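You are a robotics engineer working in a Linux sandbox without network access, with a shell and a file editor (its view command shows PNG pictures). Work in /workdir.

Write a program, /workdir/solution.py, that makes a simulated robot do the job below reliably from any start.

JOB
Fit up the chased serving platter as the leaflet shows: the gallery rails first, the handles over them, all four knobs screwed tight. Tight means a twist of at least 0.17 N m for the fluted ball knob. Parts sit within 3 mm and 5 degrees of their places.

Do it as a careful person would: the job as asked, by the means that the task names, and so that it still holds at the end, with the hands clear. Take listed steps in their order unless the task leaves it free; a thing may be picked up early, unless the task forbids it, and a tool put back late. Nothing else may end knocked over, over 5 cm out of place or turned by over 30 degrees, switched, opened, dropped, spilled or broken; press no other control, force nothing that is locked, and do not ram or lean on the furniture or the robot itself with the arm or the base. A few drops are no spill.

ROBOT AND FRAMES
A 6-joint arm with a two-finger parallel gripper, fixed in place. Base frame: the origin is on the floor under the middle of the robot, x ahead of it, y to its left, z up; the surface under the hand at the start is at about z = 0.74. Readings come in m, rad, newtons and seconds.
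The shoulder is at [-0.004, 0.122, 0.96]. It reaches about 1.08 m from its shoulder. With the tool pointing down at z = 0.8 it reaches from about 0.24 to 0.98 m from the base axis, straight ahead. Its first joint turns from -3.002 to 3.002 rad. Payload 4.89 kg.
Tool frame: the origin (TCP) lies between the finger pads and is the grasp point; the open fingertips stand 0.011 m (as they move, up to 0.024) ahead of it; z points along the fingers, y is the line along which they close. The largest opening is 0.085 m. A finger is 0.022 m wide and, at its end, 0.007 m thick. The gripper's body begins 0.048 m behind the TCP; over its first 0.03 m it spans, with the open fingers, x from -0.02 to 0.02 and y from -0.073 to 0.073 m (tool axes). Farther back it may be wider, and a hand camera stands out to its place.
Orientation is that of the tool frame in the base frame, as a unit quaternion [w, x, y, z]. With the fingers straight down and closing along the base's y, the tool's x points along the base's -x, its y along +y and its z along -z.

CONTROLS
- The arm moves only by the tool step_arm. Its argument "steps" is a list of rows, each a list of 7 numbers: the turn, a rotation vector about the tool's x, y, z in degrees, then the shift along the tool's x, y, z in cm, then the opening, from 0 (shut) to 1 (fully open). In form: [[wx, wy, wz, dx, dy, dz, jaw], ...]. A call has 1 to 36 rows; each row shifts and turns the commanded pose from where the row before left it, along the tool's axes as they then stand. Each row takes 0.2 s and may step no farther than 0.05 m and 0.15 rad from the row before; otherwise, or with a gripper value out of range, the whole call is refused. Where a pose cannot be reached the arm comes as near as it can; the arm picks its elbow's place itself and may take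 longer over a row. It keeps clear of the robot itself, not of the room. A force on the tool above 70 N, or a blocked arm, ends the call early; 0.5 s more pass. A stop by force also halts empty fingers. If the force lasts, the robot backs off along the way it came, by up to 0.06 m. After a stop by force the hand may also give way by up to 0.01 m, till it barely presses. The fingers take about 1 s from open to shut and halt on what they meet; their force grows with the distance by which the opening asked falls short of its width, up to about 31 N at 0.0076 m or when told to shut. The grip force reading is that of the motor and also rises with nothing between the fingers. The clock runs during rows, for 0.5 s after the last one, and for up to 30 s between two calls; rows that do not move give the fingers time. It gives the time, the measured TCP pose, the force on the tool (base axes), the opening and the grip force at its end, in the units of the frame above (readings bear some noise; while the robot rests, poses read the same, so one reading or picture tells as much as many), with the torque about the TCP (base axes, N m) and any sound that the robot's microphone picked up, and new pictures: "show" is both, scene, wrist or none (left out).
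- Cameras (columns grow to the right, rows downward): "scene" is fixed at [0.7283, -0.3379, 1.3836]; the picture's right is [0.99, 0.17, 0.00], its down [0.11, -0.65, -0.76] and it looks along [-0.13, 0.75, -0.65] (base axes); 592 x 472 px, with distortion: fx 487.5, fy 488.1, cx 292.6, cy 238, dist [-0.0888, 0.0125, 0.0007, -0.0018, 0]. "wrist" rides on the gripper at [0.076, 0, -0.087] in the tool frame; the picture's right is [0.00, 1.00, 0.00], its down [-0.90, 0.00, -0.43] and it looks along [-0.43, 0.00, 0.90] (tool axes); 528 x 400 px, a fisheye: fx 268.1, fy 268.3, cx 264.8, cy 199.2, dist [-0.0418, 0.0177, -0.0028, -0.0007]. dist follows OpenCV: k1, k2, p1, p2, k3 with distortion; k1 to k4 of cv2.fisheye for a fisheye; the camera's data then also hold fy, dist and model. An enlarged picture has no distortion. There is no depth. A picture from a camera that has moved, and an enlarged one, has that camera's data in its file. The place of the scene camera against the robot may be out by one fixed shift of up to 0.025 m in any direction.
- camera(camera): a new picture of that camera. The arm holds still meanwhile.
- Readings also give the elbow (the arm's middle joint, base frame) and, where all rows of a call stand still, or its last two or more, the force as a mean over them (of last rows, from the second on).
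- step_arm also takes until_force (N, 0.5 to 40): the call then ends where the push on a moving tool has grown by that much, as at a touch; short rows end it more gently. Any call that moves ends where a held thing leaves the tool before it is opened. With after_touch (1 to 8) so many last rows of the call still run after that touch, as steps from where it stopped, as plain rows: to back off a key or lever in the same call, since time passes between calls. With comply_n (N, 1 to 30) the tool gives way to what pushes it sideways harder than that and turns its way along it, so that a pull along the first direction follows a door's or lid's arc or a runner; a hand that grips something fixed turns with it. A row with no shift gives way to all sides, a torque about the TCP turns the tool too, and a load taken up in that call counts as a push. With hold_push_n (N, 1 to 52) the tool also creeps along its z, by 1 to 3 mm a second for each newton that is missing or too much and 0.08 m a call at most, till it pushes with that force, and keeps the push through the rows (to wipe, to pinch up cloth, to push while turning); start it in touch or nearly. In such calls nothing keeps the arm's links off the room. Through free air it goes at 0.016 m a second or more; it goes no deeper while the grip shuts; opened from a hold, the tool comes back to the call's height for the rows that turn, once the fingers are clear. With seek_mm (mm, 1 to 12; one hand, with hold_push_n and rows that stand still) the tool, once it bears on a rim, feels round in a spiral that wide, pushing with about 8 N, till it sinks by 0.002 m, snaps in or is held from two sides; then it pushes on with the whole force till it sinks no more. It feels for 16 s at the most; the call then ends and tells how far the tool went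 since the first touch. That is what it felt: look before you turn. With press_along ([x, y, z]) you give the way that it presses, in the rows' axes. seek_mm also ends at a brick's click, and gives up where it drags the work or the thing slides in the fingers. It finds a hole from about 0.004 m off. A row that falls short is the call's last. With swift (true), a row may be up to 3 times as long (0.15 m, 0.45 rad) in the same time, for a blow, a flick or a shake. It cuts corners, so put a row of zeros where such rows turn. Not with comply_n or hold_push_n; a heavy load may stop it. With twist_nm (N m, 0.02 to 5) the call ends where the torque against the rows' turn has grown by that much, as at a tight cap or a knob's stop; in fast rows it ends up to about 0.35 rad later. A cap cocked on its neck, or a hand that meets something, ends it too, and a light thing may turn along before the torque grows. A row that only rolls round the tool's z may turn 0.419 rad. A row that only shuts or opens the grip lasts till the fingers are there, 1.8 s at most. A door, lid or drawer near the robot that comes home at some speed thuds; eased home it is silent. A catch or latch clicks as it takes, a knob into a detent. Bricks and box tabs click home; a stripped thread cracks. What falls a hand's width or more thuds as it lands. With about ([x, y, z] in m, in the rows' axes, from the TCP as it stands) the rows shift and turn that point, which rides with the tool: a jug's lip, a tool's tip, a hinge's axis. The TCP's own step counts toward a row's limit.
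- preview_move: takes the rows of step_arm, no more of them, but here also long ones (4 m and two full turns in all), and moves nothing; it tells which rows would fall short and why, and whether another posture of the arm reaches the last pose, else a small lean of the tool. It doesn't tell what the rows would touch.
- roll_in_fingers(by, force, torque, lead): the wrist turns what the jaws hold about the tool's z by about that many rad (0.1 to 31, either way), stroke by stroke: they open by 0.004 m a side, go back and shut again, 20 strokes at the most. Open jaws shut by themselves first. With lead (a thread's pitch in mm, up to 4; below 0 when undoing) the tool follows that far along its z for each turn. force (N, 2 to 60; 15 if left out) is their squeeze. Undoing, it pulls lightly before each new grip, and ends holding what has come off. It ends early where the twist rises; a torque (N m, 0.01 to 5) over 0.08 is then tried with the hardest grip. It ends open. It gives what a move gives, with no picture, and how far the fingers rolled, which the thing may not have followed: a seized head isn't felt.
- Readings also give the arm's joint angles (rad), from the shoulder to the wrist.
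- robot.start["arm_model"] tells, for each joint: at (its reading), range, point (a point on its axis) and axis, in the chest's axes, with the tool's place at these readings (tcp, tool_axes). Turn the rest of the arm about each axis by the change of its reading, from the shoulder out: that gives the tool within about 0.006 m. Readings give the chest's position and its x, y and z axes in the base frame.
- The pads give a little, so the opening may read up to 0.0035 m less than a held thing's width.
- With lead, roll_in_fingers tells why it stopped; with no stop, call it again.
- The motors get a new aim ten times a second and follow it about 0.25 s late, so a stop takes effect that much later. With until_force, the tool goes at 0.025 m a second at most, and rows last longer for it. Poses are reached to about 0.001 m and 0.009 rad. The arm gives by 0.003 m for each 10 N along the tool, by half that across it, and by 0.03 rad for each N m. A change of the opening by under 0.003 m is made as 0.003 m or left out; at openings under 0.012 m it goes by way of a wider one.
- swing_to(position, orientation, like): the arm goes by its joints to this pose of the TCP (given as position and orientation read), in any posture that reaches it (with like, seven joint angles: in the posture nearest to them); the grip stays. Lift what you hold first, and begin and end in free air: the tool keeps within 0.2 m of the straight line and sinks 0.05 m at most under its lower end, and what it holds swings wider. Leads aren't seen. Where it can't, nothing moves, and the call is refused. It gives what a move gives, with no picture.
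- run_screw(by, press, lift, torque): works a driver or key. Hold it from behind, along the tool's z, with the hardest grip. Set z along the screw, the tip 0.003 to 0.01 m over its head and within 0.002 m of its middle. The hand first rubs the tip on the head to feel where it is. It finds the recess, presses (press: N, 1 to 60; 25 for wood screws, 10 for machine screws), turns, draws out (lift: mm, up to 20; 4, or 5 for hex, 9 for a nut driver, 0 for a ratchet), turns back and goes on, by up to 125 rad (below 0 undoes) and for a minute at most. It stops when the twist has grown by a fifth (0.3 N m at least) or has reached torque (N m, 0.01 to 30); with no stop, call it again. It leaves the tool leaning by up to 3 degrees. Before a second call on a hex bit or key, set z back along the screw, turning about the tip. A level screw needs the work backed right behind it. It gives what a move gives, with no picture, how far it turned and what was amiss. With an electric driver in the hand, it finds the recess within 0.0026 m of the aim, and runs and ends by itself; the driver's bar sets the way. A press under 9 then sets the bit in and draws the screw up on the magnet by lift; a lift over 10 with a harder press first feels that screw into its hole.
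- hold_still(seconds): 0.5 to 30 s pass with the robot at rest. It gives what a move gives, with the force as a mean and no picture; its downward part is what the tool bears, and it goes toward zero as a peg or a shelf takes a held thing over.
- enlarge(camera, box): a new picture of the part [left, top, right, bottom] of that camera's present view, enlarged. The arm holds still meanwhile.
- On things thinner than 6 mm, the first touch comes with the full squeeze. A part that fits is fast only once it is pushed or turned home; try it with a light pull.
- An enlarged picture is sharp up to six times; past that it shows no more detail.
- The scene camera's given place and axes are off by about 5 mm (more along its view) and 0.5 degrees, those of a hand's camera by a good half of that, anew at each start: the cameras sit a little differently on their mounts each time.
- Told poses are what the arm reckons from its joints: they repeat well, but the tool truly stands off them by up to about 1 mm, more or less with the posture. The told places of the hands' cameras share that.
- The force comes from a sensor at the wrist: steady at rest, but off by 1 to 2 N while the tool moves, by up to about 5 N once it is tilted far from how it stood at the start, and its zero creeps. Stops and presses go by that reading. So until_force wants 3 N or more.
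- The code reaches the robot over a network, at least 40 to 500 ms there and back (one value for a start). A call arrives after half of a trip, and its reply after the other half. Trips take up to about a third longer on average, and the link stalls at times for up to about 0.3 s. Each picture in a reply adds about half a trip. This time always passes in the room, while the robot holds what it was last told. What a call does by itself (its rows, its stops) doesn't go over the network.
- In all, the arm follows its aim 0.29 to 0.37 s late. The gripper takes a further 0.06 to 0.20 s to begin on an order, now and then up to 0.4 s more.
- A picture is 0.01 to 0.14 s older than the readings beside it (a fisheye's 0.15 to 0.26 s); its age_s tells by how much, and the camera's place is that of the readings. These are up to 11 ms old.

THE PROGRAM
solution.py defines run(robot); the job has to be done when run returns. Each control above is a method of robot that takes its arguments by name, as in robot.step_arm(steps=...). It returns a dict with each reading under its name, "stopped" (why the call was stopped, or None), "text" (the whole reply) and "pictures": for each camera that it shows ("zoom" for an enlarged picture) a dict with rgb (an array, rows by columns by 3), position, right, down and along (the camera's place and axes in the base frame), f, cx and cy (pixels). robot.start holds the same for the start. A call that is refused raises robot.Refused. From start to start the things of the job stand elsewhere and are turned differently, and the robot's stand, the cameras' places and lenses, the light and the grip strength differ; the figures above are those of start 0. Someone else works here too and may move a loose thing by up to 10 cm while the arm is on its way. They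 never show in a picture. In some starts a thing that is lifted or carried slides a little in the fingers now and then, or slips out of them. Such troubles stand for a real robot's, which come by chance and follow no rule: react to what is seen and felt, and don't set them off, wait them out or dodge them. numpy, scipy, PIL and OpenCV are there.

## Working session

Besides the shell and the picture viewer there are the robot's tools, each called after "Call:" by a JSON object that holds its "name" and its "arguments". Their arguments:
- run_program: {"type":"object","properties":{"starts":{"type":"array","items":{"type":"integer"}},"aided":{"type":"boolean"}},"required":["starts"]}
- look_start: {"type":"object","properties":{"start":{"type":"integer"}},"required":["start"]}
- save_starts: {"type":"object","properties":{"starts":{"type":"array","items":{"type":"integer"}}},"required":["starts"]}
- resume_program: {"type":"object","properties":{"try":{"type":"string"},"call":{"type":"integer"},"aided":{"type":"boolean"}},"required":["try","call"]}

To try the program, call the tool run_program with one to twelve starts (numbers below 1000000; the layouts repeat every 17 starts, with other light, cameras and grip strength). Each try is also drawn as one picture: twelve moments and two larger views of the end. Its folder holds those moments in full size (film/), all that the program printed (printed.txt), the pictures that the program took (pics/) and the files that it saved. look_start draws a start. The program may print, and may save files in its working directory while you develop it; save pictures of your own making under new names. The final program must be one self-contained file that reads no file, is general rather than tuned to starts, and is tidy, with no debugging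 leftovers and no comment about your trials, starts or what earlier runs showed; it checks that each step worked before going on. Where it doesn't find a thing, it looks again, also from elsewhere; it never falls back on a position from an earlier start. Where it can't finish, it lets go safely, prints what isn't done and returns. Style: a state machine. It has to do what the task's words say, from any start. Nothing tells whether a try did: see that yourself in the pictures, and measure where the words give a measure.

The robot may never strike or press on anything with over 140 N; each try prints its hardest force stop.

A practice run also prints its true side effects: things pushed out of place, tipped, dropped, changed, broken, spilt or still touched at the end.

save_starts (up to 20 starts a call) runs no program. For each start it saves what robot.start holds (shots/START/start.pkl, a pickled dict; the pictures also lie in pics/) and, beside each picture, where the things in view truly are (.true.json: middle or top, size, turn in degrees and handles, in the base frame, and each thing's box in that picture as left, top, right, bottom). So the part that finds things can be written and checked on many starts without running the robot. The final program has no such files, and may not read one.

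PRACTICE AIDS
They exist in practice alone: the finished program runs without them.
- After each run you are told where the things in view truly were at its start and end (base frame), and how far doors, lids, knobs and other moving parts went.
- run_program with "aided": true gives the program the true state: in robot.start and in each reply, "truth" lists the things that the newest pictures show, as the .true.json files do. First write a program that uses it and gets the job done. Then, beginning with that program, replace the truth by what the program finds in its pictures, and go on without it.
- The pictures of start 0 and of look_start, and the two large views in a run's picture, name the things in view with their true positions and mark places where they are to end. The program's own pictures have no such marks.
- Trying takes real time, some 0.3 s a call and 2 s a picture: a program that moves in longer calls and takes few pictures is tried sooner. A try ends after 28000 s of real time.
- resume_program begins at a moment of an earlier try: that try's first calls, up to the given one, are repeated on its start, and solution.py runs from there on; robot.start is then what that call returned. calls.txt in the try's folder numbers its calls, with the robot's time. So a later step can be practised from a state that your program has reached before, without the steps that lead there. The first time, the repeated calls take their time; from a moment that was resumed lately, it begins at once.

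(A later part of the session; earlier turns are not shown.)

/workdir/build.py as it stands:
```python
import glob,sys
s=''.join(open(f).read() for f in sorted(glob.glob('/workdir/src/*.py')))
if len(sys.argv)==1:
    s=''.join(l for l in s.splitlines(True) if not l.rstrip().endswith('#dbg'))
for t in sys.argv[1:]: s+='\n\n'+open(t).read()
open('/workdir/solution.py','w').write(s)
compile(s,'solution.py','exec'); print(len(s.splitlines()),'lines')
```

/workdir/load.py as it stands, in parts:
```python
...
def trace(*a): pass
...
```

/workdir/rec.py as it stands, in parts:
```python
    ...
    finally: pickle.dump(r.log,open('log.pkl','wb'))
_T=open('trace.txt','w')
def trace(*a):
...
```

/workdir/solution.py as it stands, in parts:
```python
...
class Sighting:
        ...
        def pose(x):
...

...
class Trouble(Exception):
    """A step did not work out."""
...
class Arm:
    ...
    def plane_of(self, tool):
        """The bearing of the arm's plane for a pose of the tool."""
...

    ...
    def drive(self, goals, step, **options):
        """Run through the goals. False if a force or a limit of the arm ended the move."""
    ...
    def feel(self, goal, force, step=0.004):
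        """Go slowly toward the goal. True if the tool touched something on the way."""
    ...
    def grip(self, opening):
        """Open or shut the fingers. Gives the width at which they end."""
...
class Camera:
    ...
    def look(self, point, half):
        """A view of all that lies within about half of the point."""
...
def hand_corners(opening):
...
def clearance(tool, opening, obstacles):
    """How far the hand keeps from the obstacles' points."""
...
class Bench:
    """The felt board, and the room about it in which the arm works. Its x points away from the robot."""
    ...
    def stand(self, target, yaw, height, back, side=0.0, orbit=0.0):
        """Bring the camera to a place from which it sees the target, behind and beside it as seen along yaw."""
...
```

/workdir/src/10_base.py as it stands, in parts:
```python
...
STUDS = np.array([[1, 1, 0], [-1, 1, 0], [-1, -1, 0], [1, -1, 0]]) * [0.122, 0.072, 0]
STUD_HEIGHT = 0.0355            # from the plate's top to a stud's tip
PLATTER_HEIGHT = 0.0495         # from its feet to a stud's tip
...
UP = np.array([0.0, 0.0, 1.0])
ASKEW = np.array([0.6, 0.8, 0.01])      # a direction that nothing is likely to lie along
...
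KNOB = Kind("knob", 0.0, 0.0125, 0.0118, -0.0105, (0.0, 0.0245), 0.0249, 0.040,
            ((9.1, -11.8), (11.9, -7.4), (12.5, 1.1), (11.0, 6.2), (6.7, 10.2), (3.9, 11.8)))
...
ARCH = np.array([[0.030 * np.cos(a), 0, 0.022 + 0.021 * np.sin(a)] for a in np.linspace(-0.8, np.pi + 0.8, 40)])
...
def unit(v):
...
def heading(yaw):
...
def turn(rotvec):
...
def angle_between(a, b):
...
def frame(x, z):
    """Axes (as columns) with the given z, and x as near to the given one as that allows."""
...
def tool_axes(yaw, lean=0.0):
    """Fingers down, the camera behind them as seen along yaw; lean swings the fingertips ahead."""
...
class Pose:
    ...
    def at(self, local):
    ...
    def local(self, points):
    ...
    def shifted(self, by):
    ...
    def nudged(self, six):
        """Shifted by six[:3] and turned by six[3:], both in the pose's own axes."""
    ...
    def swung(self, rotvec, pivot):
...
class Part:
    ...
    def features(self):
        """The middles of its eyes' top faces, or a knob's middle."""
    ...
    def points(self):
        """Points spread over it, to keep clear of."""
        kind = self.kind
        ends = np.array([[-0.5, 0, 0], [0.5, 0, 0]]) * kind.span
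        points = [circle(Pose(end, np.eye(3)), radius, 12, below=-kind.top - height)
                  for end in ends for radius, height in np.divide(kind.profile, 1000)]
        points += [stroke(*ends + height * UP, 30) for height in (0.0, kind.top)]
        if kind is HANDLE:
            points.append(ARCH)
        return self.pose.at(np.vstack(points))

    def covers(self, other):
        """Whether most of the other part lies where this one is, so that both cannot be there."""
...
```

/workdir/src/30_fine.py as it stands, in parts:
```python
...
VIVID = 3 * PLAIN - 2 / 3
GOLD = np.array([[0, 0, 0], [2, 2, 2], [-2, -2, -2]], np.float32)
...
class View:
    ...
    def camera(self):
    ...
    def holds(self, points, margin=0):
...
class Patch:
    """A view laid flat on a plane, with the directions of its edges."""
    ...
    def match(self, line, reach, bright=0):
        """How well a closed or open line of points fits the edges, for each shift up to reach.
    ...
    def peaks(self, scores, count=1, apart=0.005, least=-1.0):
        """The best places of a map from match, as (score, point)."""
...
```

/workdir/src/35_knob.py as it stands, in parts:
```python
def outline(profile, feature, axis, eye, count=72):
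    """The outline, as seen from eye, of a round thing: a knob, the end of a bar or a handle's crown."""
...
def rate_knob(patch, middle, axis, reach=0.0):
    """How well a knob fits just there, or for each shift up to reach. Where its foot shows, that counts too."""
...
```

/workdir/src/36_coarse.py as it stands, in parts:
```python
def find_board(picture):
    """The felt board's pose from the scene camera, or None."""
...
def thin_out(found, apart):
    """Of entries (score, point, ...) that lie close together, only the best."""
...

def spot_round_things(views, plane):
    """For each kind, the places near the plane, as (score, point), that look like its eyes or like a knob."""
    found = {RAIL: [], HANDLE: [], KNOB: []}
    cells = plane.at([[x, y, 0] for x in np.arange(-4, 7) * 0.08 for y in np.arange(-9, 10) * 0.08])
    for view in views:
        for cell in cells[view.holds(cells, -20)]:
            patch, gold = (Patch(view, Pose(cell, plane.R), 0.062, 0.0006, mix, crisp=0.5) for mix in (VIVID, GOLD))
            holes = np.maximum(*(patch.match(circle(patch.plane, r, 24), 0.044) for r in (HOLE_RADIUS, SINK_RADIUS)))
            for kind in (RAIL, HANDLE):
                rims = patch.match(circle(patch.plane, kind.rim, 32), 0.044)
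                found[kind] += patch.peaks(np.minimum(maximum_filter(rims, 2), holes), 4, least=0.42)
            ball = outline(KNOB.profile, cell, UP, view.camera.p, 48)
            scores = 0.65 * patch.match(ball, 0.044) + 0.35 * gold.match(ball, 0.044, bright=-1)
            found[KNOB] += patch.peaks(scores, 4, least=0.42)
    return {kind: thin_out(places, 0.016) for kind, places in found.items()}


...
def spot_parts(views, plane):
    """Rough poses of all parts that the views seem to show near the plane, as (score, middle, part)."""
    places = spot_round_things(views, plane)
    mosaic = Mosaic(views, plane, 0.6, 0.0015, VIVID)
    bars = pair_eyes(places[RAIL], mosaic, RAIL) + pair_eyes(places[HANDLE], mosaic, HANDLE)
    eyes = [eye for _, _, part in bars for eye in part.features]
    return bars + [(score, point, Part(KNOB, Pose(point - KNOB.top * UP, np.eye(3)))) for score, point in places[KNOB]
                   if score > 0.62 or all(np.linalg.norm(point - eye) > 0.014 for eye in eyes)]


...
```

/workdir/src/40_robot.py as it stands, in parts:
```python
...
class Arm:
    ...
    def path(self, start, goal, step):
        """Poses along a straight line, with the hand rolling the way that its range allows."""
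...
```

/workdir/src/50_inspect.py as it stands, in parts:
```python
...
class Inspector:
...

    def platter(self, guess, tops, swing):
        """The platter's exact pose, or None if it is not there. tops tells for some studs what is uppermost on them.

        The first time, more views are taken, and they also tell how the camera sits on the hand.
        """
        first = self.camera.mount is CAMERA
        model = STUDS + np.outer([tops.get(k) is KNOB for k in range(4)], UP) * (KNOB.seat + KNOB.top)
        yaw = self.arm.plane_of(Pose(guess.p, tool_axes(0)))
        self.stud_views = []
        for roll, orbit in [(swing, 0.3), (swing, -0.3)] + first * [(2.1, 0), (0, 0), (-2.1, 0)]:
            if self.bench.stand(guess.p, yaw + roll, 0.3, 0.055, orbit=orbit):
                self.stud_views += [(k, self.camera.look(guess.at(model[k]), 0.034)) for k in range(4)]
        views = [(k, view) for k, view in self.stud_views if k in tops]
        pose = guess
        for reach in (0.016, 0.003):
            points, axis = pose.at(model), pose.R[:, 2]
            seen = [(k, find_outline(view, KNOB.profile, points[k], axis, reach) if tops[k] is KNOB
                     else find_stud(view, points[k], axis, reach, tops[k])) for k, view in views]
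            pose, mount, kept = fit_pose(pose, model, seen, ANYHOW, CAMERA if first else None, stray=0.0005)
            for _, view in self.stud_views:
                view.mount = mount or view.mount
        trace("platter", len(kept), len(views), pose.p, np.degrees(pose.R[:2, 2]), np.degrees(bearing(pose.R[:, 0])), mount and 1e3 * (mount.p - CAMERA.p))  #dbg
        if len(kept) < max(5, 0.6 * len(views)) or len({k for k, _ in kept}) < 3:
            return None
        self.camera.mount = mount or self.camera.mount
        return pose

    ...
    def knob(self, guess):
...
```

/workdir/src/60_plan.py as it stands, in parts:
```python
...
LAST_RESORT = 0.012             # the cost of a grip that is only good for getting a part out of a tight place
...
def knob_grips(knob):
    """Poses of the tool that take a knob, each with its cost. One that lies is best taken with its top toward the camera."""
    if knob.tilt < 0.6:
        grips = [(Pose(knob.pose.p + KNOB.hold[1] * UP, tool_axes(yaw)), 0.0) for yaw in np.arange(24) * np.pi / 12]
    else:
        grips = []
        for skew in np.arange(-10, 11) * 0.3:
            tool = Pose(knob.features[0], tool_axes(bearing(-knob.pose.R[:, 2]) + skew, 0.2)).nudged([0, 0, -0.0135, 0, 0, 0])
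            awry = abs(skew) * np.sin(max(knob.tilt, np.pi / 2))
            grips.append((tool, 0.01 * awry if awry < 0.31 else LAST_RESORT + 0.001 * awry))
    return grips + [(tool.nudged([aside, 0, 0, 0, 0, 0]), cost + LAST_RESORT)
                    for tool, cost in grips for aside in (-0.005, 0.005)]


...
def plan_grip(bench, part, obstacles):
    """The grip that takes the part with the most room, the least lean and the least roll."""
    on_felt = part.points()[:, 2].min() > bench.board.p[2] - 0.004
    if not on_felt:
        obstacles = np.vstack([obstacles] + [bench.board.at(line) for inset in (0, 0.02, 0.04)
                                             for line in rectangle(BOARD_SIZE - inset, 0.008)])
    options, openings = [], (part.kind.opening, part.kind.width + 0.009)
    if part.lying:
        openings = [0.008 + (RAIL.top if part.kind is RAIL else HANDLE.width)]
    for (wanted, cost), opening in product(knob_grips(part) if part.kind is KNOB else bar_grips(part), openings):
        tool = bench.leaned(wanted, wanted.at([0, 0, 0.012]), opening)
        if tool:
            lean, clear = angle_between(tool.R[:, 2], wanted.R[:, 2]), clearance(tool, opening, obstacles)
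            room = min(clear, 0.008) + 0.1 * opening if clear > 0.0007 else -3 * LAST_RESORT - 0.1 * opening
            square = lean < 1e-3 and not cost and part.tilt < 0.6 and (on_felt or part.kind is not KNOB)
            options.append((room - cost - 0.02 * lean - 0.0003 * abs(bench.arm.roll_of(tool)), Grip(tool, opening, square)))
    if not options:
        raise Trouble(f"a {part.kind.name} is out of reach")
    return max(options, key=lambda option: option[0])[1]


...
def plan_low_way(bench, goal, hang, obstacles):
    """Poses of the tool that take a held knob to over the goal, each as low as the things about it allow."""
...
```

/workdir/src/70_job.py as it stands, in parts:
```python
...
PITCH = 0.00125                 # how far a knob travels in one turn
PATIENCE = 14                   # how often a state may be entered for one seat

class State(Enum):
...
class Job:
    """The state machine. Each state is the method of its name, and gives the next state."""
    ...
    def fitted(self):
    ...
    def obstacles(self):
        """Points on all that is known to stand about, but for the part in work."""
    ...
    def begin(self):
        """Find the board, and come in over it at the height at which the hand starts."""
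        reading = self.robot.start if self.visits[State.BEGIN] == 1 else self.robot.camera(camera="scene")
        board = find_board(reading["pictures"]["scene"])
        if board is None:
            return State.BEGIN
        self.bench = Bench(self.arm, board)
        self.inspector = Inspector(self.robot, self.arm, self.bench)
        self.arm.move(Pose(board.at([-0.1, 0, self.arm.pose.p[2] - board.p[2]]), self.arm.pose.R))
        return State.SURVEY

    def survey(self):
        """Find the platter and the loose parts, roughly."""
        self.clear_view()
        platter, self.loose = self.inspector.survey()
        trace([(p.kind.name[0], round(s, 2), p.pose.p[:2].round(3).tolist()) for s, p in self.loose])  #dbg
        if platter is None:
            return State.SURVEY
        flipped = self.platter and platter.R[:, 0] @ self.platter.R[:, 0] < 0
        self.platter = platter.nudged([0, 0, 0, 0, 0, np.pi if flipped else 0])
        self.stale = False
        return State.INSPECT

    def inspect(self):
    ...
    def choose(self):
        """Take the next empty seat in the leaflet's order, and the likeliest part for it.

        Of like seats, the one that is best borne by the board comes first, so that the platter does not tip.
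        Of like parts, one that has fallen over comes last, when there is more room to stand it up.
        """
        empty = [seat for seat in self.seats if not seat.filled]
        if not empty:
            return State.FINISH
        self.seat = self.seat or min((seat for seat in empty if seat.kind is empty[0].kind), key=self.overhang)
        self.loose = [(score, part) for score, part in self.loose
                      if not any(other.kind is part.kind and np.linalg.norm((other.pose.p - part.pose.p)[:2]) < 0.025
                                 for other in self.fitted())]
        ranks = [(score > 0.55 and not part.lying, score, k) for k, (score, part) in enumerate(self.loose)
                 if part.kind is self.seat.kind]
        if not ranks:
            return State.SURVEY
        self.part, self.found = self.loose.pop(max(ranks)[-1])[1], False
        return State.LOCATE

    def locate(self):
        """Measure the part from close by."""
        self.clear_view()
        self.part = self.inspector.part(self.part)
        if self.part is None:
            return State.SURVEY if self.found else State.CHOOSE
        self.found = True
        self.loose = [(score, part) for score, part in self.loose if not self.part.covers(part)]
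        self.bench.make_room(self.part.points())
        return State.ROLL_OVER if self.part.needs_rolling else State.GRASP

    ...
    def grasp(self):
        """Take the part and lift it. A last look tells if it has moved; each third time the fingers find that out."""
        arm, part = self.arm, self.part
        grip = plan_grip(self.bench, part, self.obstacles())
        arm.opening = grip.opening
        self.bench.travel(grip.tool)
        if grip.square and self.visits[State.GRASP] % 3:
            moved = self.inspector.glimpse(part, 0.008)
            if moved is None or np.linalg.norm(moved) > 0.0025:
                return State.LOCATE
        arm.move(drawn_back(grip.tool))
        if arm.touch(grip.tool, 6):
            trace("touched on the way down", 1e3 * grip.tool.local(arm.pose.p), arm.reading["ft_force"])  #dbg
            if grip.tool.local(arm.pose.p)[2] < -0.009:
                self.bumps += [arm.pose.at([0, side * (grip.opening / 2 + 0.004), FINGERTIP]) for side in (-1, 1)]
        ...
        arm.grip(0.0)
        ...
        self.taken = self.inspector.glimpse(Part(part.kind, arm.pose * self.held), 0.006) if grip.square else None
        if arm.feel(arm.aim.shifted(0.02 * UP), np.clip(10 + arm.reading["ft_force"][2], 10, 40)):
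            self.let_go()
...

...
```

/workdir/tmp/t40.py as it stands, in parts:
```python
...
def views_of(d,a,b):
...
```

View /workdir/tmp/a.png

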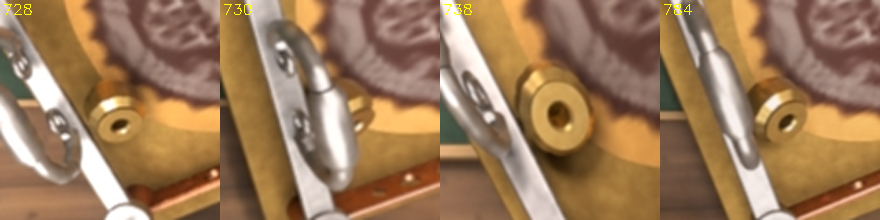

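```bash
cd /workdir; cat > tmp/t41.py <<'E'
import sys,re,time; sys.path.insert(0,'/workdir/tmp')
from t40 import *
def cases():
    for s,pts,after in ((508,[(0.766,0.283,0.776)],1044),(509,[(0.65,0.429,0.776),(0.66,0.404,0.776)],2900),(503,[(0.587,0.376,0.773)],1200),(506,[(0.609,0.2754,0.776)],1000)):
        d=f'027_start{s}'; T=open(f'runs/{d}/trace.txt').read().splitlines()
        S=[(k,float(l.split()[2]),int(l.split()[3])) for k,l in enumerate(T) if l.startswith('== ')]
        n=0
        for (k,t,c),(k2,t2,c2) in zip(S,S[1:]):
            if T[k].startswith('== SURVEY') and t>after and n<2 and (s!=506 or t<1780):
                pl=[l for l in T[k2:] if l.startswith('platter')][0]
                num=[float(x) for x in re.findall(r'-?\d+\.?\d*(?:e-?\d+)?',pl)]
                platter=Pose(np.array(num[2:5]),frame(heading(np.radians(num[7])),unit(np.append(np.radians(num[5:7]),1))))
                n+=1
                yield s,t,platter,np.array(pts),[v for _,v in views_of(d,c,c2)]
if __name__=='__main__':
  for s,t,platter,pts,views in cases():
    plane=platter.shifted(-(STUD_HEIGHT-KNOB.top)*platter.R[:,2])
    cells=plane.at([[x,y,0] for x in (-0.075,0,0.075) for y in (-0.03,0.03)])
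    for name,wv in (('vivid+gold',0.65),('vivid',1.0)):
        found=[]
        for view in views:
            for cell in cells[view.holds(cells,-20)]:
                patch,gold=(Patch(view,Pose(cell,plane.R),0.062,0.0006,mix,crisp=0.5) for mix in (VIVID,GOLD))
                ball=outline(KNOB.profile,cell,UP,view.camera.p,48)
                sc=wv*patch.match(ball,0.044)+(1-wv)*gold.match(ball,0.044,bright=-1)
                found+=patch.peaks(sc,4,least=0.2)
        found=[f for f in thin_out(found,0.016) if np.all(np.abs(platter.local(f[1])[:2])<[0.112,0.064])]
        print(s,int(t),name,' '.join(('*' if np.linalg.norm((pts-f[1])[:,:2],axis=1).min()<0.01 else '')+f'{f[0]:.2f}' for f in found[:10]))
E
python3 tmp/t41.py; grep -n -A26 "^def rate_knob" src/35_knob.py | cut -c1-150
```

```text
508 1050 vivid+gold 0.42 0.38 0.36 *0.35 0.32 0.31 0.31 0.30 0.30 0.30
508 1050 vivid 0.35 0.34 0.34 0.34 0.33 *0.31 0.28 0.28 0.28 0.27
508 1892 vivid+gold *0.42 0.40 0.33 0.31 0.31 0.30 0.30 0.29 0.28 0.28
508 1892 vivid *0.55 0.36 0.35 0.32 0.31 0.29 0.27 0.26 0.26 0.26
509 2905 vivid+gold *0.55 *0.33 0.33 0.31 0.31 0.30 0.29 0.29 0.28 0.27
509 2905 vivid *0.45 0.37 0.31 0.29 0.28 0.27 0.26 0.26 0.24 0.24
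509 3030 vivid+gold *0.64 0.38 0.37 0.37 0.35 0.33 0.32 0.32 0.30 0.30
509 3030 vivid *0.53 0.39 *0.37 0.36 0.35 0.34 0.33 0.33 0.33 0.31
503 1207 vivid+gold *0.56 0.34 0.33 0.29 0.29 0.29 0.27 0.27 0.26 0.25
503 1207 vivid *0.47 0.39 0.33 0.32 0.28 0.27 0.27 0.27 0.26 0.25
503 1269 vivid+gold *0.60 0.39 0.37 0.35 0.34 0.33 0.31 0.29 0.28 0.27
503 1269 vivid *0.51 0.43 0.37 0.36 0.33 0.32 0.32 0.31 0.31 0.29
50:def rate_knob(patch, middle, axis, reach=0.0):
51-    """How well a knob fits just there, or for each shift up to reach. Where its foot shows, that counts too."""
52-    def rate(line):
53-        return patch.match(line, reach) if reach else patch.support(line).mean()
54-
55-    score = rate(outline(KNOB.profile, middle, axis, patch.view.camera.p))
56-    if axis @ unit(middle - patch.view.camera.p) < 0.3:
57-        return score
58-    foot = Pose(middle - KNOB.top * axis, frame(ASKEW, axis))
59-    rings = sum(rate(circle(foot, radius)) for radius in FOOT_RINGS) / 2
60-    return score + 0.7 * ((maximum_filter(rings, int(0.003 / patch.step)) if reach else rings) - 0.3)
61-
62-
63-def find_knob(views, guess, reach):
64-    """A knob's middle, its axis (foot to top) and the match, from two or more views of it."""
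65-    axes = [heading(yaw) * np.sin(tilt) + UP * np.cos(tilt) for tilt in np.linspace(0, np.pi, 11)
66-            for yaw in np.linspace(0, 2 * np.pi, 1 + int(18 * np.sin(tilt)), endpoint=False)]
67-    middle, origins = guess, [view.camera.p for view in views]
68-    for reach, step in ((reach, 0.0005), (0.0025, 0.00025)):
69-        patches = [facing_patch(view, middle, reach + 0.017, step) for view in views]
70-        trials = [[patch.peaks(rate_knob(patch, middle, axis, reach))[0] for patch in patches] for axis in axes]
71-        ranks = [*np.argsort([-sum(score for score, _ in trial) for trial in trials])[:3], 0]
72-        places = [meet(origins, [unit(point - o) for (_, point), o in zip(trials[k], origins)], middle) for k in ranks]
73-        middle = places[0]
74-    patches = [facing_patch(view, middle, 0.019, 0.00016) for view in views]
75-
76-    def refine(start):
```

```bash
cd /workdir; cat > tmp/t42.py <<'E'
import sys; sys.path.insert(0,'/workdir/tmp')
from t41 import *
for s,t,platter,pts,views in cases():
    plane=platter.shifted(-(STUD_HEIGHT-KNOB.top)*platter.R[:,2])
    cells=plane.at([[x,y,0] for x in (-0.075,0,0.075) for y in (-0.03,0.03)])
    views=sorted(views,key=lambda v:np.linalg.norm((v.camera.p-plane.p)[:2]))[:3]
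    for name,axes in (('up/down',[UP,-UP]),('+sides',[UP,-UP]+[heading(k*np.pi/4) for k in range(8)])):
        found=[]
        for view in views:
            for cell in cells[view.holds(cells,-20)]:
                patch=Patch(view,Pose(cell,plane.R),0.062,0.0006,VIVID,crisp=0.5)
                found+=patch.peaks(np.max([rate_knob(patch,cell,a,0.044) for a in axes],axis=0),4,least=0.2)
        found=[f for f in thin_out(found,0.016) if np.all(np.abs(platter.local(f[1])[:2])<[0.112,0.064])]
        print(s,int(t),name,' '.join(('*' if np.linalg.norm((pts-f[1])[:,:2],axis=1).min()<0.01 else '')+f'{f[0]:.2f}' for f in found[:7]))
E
python3 tmp/t42.py; grep -n -A5 "def peaks\|def match" src/30_fine.py | cut -c1-150; grep -n -A4 "^def tool_axes" src/10_base.py
```

```text
508 1050 up/down 0.34 0.34 0.34 *0.31 0.28 0.28 0.27
508 1050 +sides 0.38 0.36 0.34 0.32 *0.31 0.29 0.28
508 1892 up/down *0.56 0.34 0.31 0.29 0.27 0.26 0.26
508 1892 +sides *0.56 0.38 0.35 0.30 0.28 0.27 0.27
509 2905 up/down *0.45 0.37 *0.35 0.30 0.28 0.26 0.26
509 2905 +sides *0.45 0.41 0.38 *0.36 0.30 0.29 0.29
509 3030 up/down *0.53 0.38 *0.37 0.36 0.36 0.35 0.33
509 3030 +sides *0.53 0.39 0.38 0.37 0.37 0.37 0.35
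503 1207 up/down *0.48 0.37 0.33 0.28 0.26 0.26 0.26
503 1207 +sides *0.49 0.38 0.37 0.34 0.32 0.30 0.29
503 1269 up/down *0.50 0.42 0.35 0.31 0.29 0.28 0.27
503 1269 +sides *0.50 0.43 0.36 0.31 0.30 0.30 0.30
84:    def match(self, line, reach, bright=0):
85-        """How well a closed or open line of points fits the edges, for each shift up to reach.
86-
87-        bright is +1 if the left of the line has to be the brighter side, -1 the darker, 0 either.
88-        """
89-        flat = self.flatten(line)
--
110:    def peaks(self, scores, count=1, apart=0.005, least=-1.0):
111-        """The best places of a map from match, as (score, point)."""
112-        top = maximum_filter(scores, size=2 * int(apart / self.step) + 1)
113-        rows, cols = np.nonzero((scores >= top) & (scores > least))
114-        r = len(scores) // 2
115-        return [(float(scores[rows[k], cols[k]]), self.plane.at(np.array([cols[k] - r, rows[k] - r, 0]) * self.step))
101:def tool_axes(yaw, lean=0.0):
102-    """Fingers down, the camera behind them as seen along yaw; lean swings the fingertips ahead."""
103-    return frame(-heading(yaw), heading(yaw) * np.sin(lean) - UP * np.cos(lean))
104-
105-
```

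```bash
cd /workdir; python3 - <<'E'
def sub(p,a,b):
    s=open(p).read(); assert s.count(a)==1,(p,a,s.count(a)); open(p,'w').write(s.replace(a,b))
p='src/36_coarse.py'
sub(p,'''def spot_round_things(''','''def spot_knobs(view, cell, least):
    """The places about a cell, as (score, point), that look like the middle of a knob."""
    vivid, gold = (Patch(view, cell, 0.062, 0.0006, mix, crisp=0.5) for mix in (VIVID, GOLD))
    ball = outline(KNOB.profile, cell.p, UP, view.camera.p, 48)
    return vivid.peaks(0.65 * vivid.match(ball, 0.044) + 0.35 * gold.match(ball, 0.044, bright=-1), 4, least=least)


def knob_at(middle):
    return Part(KNOB, Pose(middle - KNOB.top * UP, np.eye(3)))


def spot_round_things(''')
sub(p,'''            patch, gold = (Patch(view, Pose(cell, plane.R), 0.062, 0.0006, mix, crisp=0.5) for mix in (VIVID, GOLD))
''','''            patch = Patch(view, Pose(cell, plane.R), 0.062, 0.0006, VIVID, crisp=0.5)
''')
sub(p,'''            ball = outline(KNOB.profile, cell, UP, view.camera.p, 48)
            scores = 0.65 * patch.match(ball, 0.044) + 0.35 * gold.match(ball, 0.044, bright=-1)
            found[KNOB] += patch.peaks(scores, 4, least=0.42)
''','''            found[KNOB] += spot_knobs(view, patch.plane, 0.42)
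''')
sub(p,"(score, point, Part(KNOB, Pose(point - KNOB.top * UP, np.eye(3))))","(score, point, knob_at(point))")
p='src/50_inspect.py'
sub(p,'''    def platter(self, guess, tops, swing):''','''    def knobs_on_plate(self, platter):
        """The likeliest places, as (score, part), of knobs that have fallen on the plate. There they hardly stand out."""
        plane = platter.shifted((KNOB.top - STUD_HEIGHT) * platter.R[:, 2])
        yaw = self.arm.plane_of(Pose(plane.p, tool_axes(0))) + 0.7 * (self.surveys % 3 - 1)
        if not self.bench.stand(plane.p, yaw, 0.24, 0.0):
            return []
        found = [(score, point) for cell in plane.at(list(product((-0.075, 0, 0.075), (-0.03, 0.03), [0])))
                 for score, point in spot_knobs(self.camera.look(cell, 0.07), Pose(cell, plane.R), 0.33)
                 if np.all(np.abs(plane.local(point)[:2]) < STUDS[0, :2] - 0.008)]
        trace("on plate", [(round(s, 2), p[:2].round(3).tolist()) for s, p in thin_out(found, 0.016)[:5]])  #dbg
        return [(score, knob_at(point)) for score, point in thin_out(found, 0.016)[:2]]

    def platter(self, guess, tops, swing):''')
p='src/10_base.py'
sub(p,'''            points.append(ARCH)
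''','''            points += [line + [0, side * kind.width / 2, 0] for line in (points[-2], ARCH) for side in (-1, 0, 1)]
''')
p='src/60_plan.py'
sub(p,'''    return grips + [(tool.nudged([aside, 0, 0, 0, 0, 0]), cost + LAST_RESORT)
                    for tool, cost in grips for aside in (-0.005, 0.005)]
''','''    return grips + [(tool.swung(-lean * tool.R[:, 1], knob.features[0]).nudged([aside, 0, -0.013 * abs(lean), 0, 0, 0]),
                     cost + LAST_RESORT)
                    for tool, cost in grips for aside, lean in ((-0.005, 0), (0.005, 0), (-0.003, -0.35), (0.003, 0.35))]
''')
p='src/70_job.py'
sub(p,"PATIENCE = 14  ","PATIENCE = 20  ")
sub(p,'''        self.stale = False
        return State.INSPECT
''','''        if self.seat and self.seat.kind is KNOB:
            self.loose += self.inspector.knobs_on_plate(self.platter)
        self.stale = False
        return State.INSPECT
''')
sub(p,'''        Of like parts, one that has fallen over comes last, when there is more room to stand it up.
        """
''','''        Of like parts, one that has fallen over comes last, when there is more room to stand it up.
        Of the knobs that show plainly, the nearest is taken, so that it has no long way to be carried.
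        """
        def rank(k):
            score, part = self.loose[k]
            plain = score > 0.55 and not part.lying
            way = np.linalg.norm(part.pose.p - self.seat.part(self.platter).pose.p)
            return plain, -way if plain and part.kind is KNOB else score

''')
sub(p,'''        ranks = [(score > 0.55 and not part.lying, score, k) for k, (score, part) in enumerate(self.loose)
                 if part.kind is self.seat.kind]
        if not ranks:
            return State.SURVEY
        self.part, self.found = self.loose.pop(max(ranks)[-1])[1], False
''','''        suitable = [k for k, (_, part) in enumerate(self.loose) if part.kind is self.seat.kind]
        if not suitable:
            return State.SURVEY
        self.part, self.found = self.loose.pop(max(suitable, key=rank))[1], False
''')
sub(p,'''        if self.part is None:
            return State.SURVEY if self.found''','''        if self.part is None or any(other.kind is self.part.kind and other.covers(self.part) for other in self.fitted()):
            return State.SURVEY if self.found''')
sub(p,'''        if arm.feel(arm.aim.shifted(0.02 * UP), np.clip(''','''        out = -arm.aim.R[:, 2] if part.kind is KNOB else UP
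        if arm.feel(arm.aim.shifted(0.02 * out), np.clip(''')
E
grep -n -A12 "^class Patch" src/30_fine.py | cut -c1-140
cat > tmp/tail_drop2.py <<'E'
LIMIT = 4200
_carry = Job.carry
_st = {"n": 0}
def carry(self, goal, nearby=False):
    rng = _st.setdefault("rng", np.random.default_rng(int(abs(self.robot.start["pictures"]["scene"]["rgb"].sum()))))
    if self.part.kind is KNOB and not self.stale and not nearby and _st["n"] < 2 and self.seat is not _st.get("seat") and rng.random() < 0.5:
        _st["n"] += 1; _st["seat"] = self.seat
        x, y = [(0.1, rng.uniform(-0.035, 0.035)), (rng.uniform(-0.08, 0.08), 0.055), (rng.uniform(-0.09, 0.09), rng.uniform(-0.05, 0.05))][rng.integers(3)]
        s = rng.choice([-1, 1])
        way = plan_low_way(self.bench, Pose(self.platter.at([s * x, s * y, 0]), goal.R), self.hang, self.obstacles())
        self.arm.drive(way, 0.005, until_force=8)
        at = self.arm.pose.at(self.held.p)
        self.arm.grip(0.034); self.arm.grip(0.0)
        self.robot.hold_still(seconds=2)
        t = self.robot.camera(camera="scene").get("truth") or []
        t = t.get("things", t) if isinstance(t, dict) else t
        near = [np.array(x["centre"]) for x in t if "knob" in x.get("name", "")]
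        near = sorted(near, key=lambda c: np.linalg.norm(c - at + 0.04 * UP))[:1]
        trace("DROP at", (1e3 * self.platter.local(at)).round().tolist(), "now", [((1e3 * self.platter.local(c)).round().astype(int).tolist(), c.tolist()) for c in near])
        raise Trouble("dropped on purpose")
    return _carry(self, goal, nearby)
Job.carry = carry
E
python3 build.py rec.py tmp/tail_drop2.py; awk 'length>125 && !/#dbg/' src/*.py | wc -l
python3 - <<'E'
import numpy as np, pickle, glob, time
ns={}
exec(open('/workdir/solution.py').read().replace("_T=open('trace.txt','w')","import sys; _T=sys.stdout"),ns)
globals().update(ns)
st=pickle.load(open(sorted(glob.glob('/workdir/shots/*/start.pkl'))[0],'rb'))
class R:
    start=st; Refused=KeyError
j=Job(R); board=find_board(st['pictures']['scene']); j.bench=Bench(j.arm,board)
j.platter=board*Pose(np.array([0.0,0.0,PLATTER_HEIGHT]),turn(0.3*UP))
for s in j.seats[:5]: s.filled=True
for x,y in ((0.1035,0),(0.1035,0.025),(0.1035,0.045),(0,0.058),(0.08,0.058),(0.095,0.05),(0,0)):
  out=[]
  for ax in (UP,-UP,heading(1),heading(2.5)):
    m=j.platter.at([x,y,KNOB.top-STUD_HEIGHT]); part=Part(KNOB,Pose(m-KNOB.top*ax,frame(ASKEW,ax)))
    t=time.time(); g=plan_grip(j.bench,part,j.obstacles())
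    out.append(f"clear {1e3*clearance(g.tool,g.opening,j.obstacles()):.1f} lean {np.degrees(angle_between(g.tool.R[:,2],-UP)):.0f} low {1e3*(j.platter.local(g.tool.at(hand_corners(g.opening)))[:,2].min()+STUD_HEIGHT):.1f}")
  print((x,y),out,round(time.time()-t,1))
E
```

```text
56:class Patch:
57-    """A view laid flat on a plane, with the directions of its edges."""
58-
59-    def __init__(self, view, plane, half, step, mix=PLAIN, crisp=0.0, floor=1e-6):
60-        self.view, self.plane, self.step = view, plane, step
61-        self.n = int(round(half / step))
62-        ticks = np.arange(-self.n, self.n + 1) * step
63-        x, y = np.meshgrid(ticks, ticks)
64-        self.points = plane.at(np.dstack([x, y, 0 * x]))
65-        self.seen = view.holds(self.points, 2)
66-        pixel = np.linalg.norm(plane.p - view.camera.p) / view.f
67-        self.rgb = view.sample(self.points, 0.4 * step / pixel)
68-        smooth = np.log(cv2.GaussianBlur(self.rgb, (0, 0), max(0.8, pixel / step)) + 12) @ mix
1718 lines
6
(0.1035, 0) ['clear 1.7 lean 20 low 0.7', 'clear 1.7 lean 32 low -0.6', 'clear 1.6 lean 32 low -0.6', 'clear 1.6 lean 32 low -0.6'] 0.6
(0.1035, 0.025) ['clear 1.7 lean 20 low 0.7', 'clear 1.7 lean 32 low -0.6', 'clear 2.8 lean 9 low 3.8', 'clear 2.8 lean 9 low 3.8'] 0.5
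(0.1035, 0.045) ['clear 1.7 lean 20 low 0.7', 'clear 0.7 lean 32 low -0.6', 'clear 0.0 lean 11 low -0.7', 'clear 0.0 lean 11 low -0.7'] 0.4
(0, 0.058) ['clear 2.3 lean 20 low 0.7', 'clear 1.1 lean 11 low -0.7', 'clear 0.9 lean 11 low -0.7', 'clear 3.8 lean 9 low 3.8'] 0.6
(0.08, 0.058) ['clear 2.9 lean 20 low 0.7', 'clear 0.8 lean 11 low -0.7', 'clear 3.9 lean 9 low 3.8', 'clear 0.7 lean 11 low -0.7'] 0.5
(0.095, 0.05) ['clear 0.0 lean 0 low 0.5', 'clear 0.0 lean 11 low -0.7', 'clear 0.0 lean 11 low -0.7', 'clear 0.0 lean 11 low -0.7'] 0.4
(0, 0) ['clear 0.7 lean 0 low 0.5', 'clear 1.0 lean 11 low -0.7', 'clear 0.8 lean 11 low -0.7', 'clear 4.0 lean 9 low 3.8'] 0.5
```

```bash
cd /workdir; python3 - <<'E'
def sub(p,a,b):
    s=open(p).read(); assert s.count(a)==1,(p,a,s.count(a)); open(p,'w').write(s.replace(a,b))
sub('src/60_plan.py','''    on_felt = part.points()[:, 2].min() > bench.board.p[2] - 0.004
    if not on_felt:
''','''    ground = part.points()[:, 2].min()
    on_felt = ground > bench.board.p[2] - 0.004
    if ground > bench.board.p[2] + 0.006:
        obstacles = obstacles[obstacles[:, 2] > ground + 0.004]     # the plate on which it lies is not in the way
    elif not on_felt:
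''')
E
python3 build.py rec.py tmp/tail_drop2.py
python3 - <<'E'
import numpy as np, pickle, glob, time
ns={}
exec(open('/workdir/solution.py').read().replace("_T=open('trace.txt','w')","import sys; _T=sys.stdout"),ns)
globals().update(ns)
st=pickle.load(open(sorted(glob.glob('/workdir/shots/*/start.pkl'))[0],'rb'))
class R:
    start=st; Refused=KeyError
j=Job(R); board=find_board(st['pictures']['scene']); j.bench=Bench(j.arm,board)
j.platter=board*Pose(np.array([0.0,0.0,PLATTER_HEIGHT]),turn(0.3*UP))
for s in j.seats[:5]: s.filled=True
O=j.obstacles(); O=O[O[:,2]>j.platter.p[2]-STUD_HEIGHT+0.004]
for x,y in ((0.1035,0),(0.1035,0.025),(0.1035,0.045),(0,0.058),(0.08,0.058),(0.095,0.05),(0,0)):
  out=[]
  for ax in (UP,-UP,heading(1),heading(2.5)):
    m=j.platter.at([x,y,KNOB.top-STUD_HEIGHT]); part=Part(KNOB,Pose(m-KNOB.top*ax,frame(ASKEW,ax)))
    g=plan_grip(j.bench,part,j.obstacles())
    out.append(f"{1e3*clearance(g.tool,g.opening,O):.1f}/{np.degrees(angle_between(g.tool.R[:,2],-UP)):.0f}/{1e3*g.opening:.0f}")
  print((x,y),out)
E
```

```text
1721 lines
(0.1035, 0) ['5.6/20/40', '2.3/32/40', '3.5/32/40', '3.1/32/40']
(0.1035, 0.025) ['5.6/20/40', '2.3/32/40', '2.8/9/40', '3.1/32/40']
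(0.1035, 0.045) ['1.8/20/34', '0.7/32/34', '1.5/11/34', '0.0/11/34']
(0, 0.058) ['6.0/0/40', '5.9/11/40', '5.4/11/40', '4.2/9/40']
(0.08, 0.058) ['6.0/0/40', '4.9/11/40', '2.7/11/40', '4.7/11/40']
(0.095, 0.05) ['0.0/0/34', '0.0/11/34', '0.0/11/34', '0.0/11/34']
(0, 0) ['30.7/0/40', '24.8/11/40', '12.0/11/40', '43.5/11/40']
```

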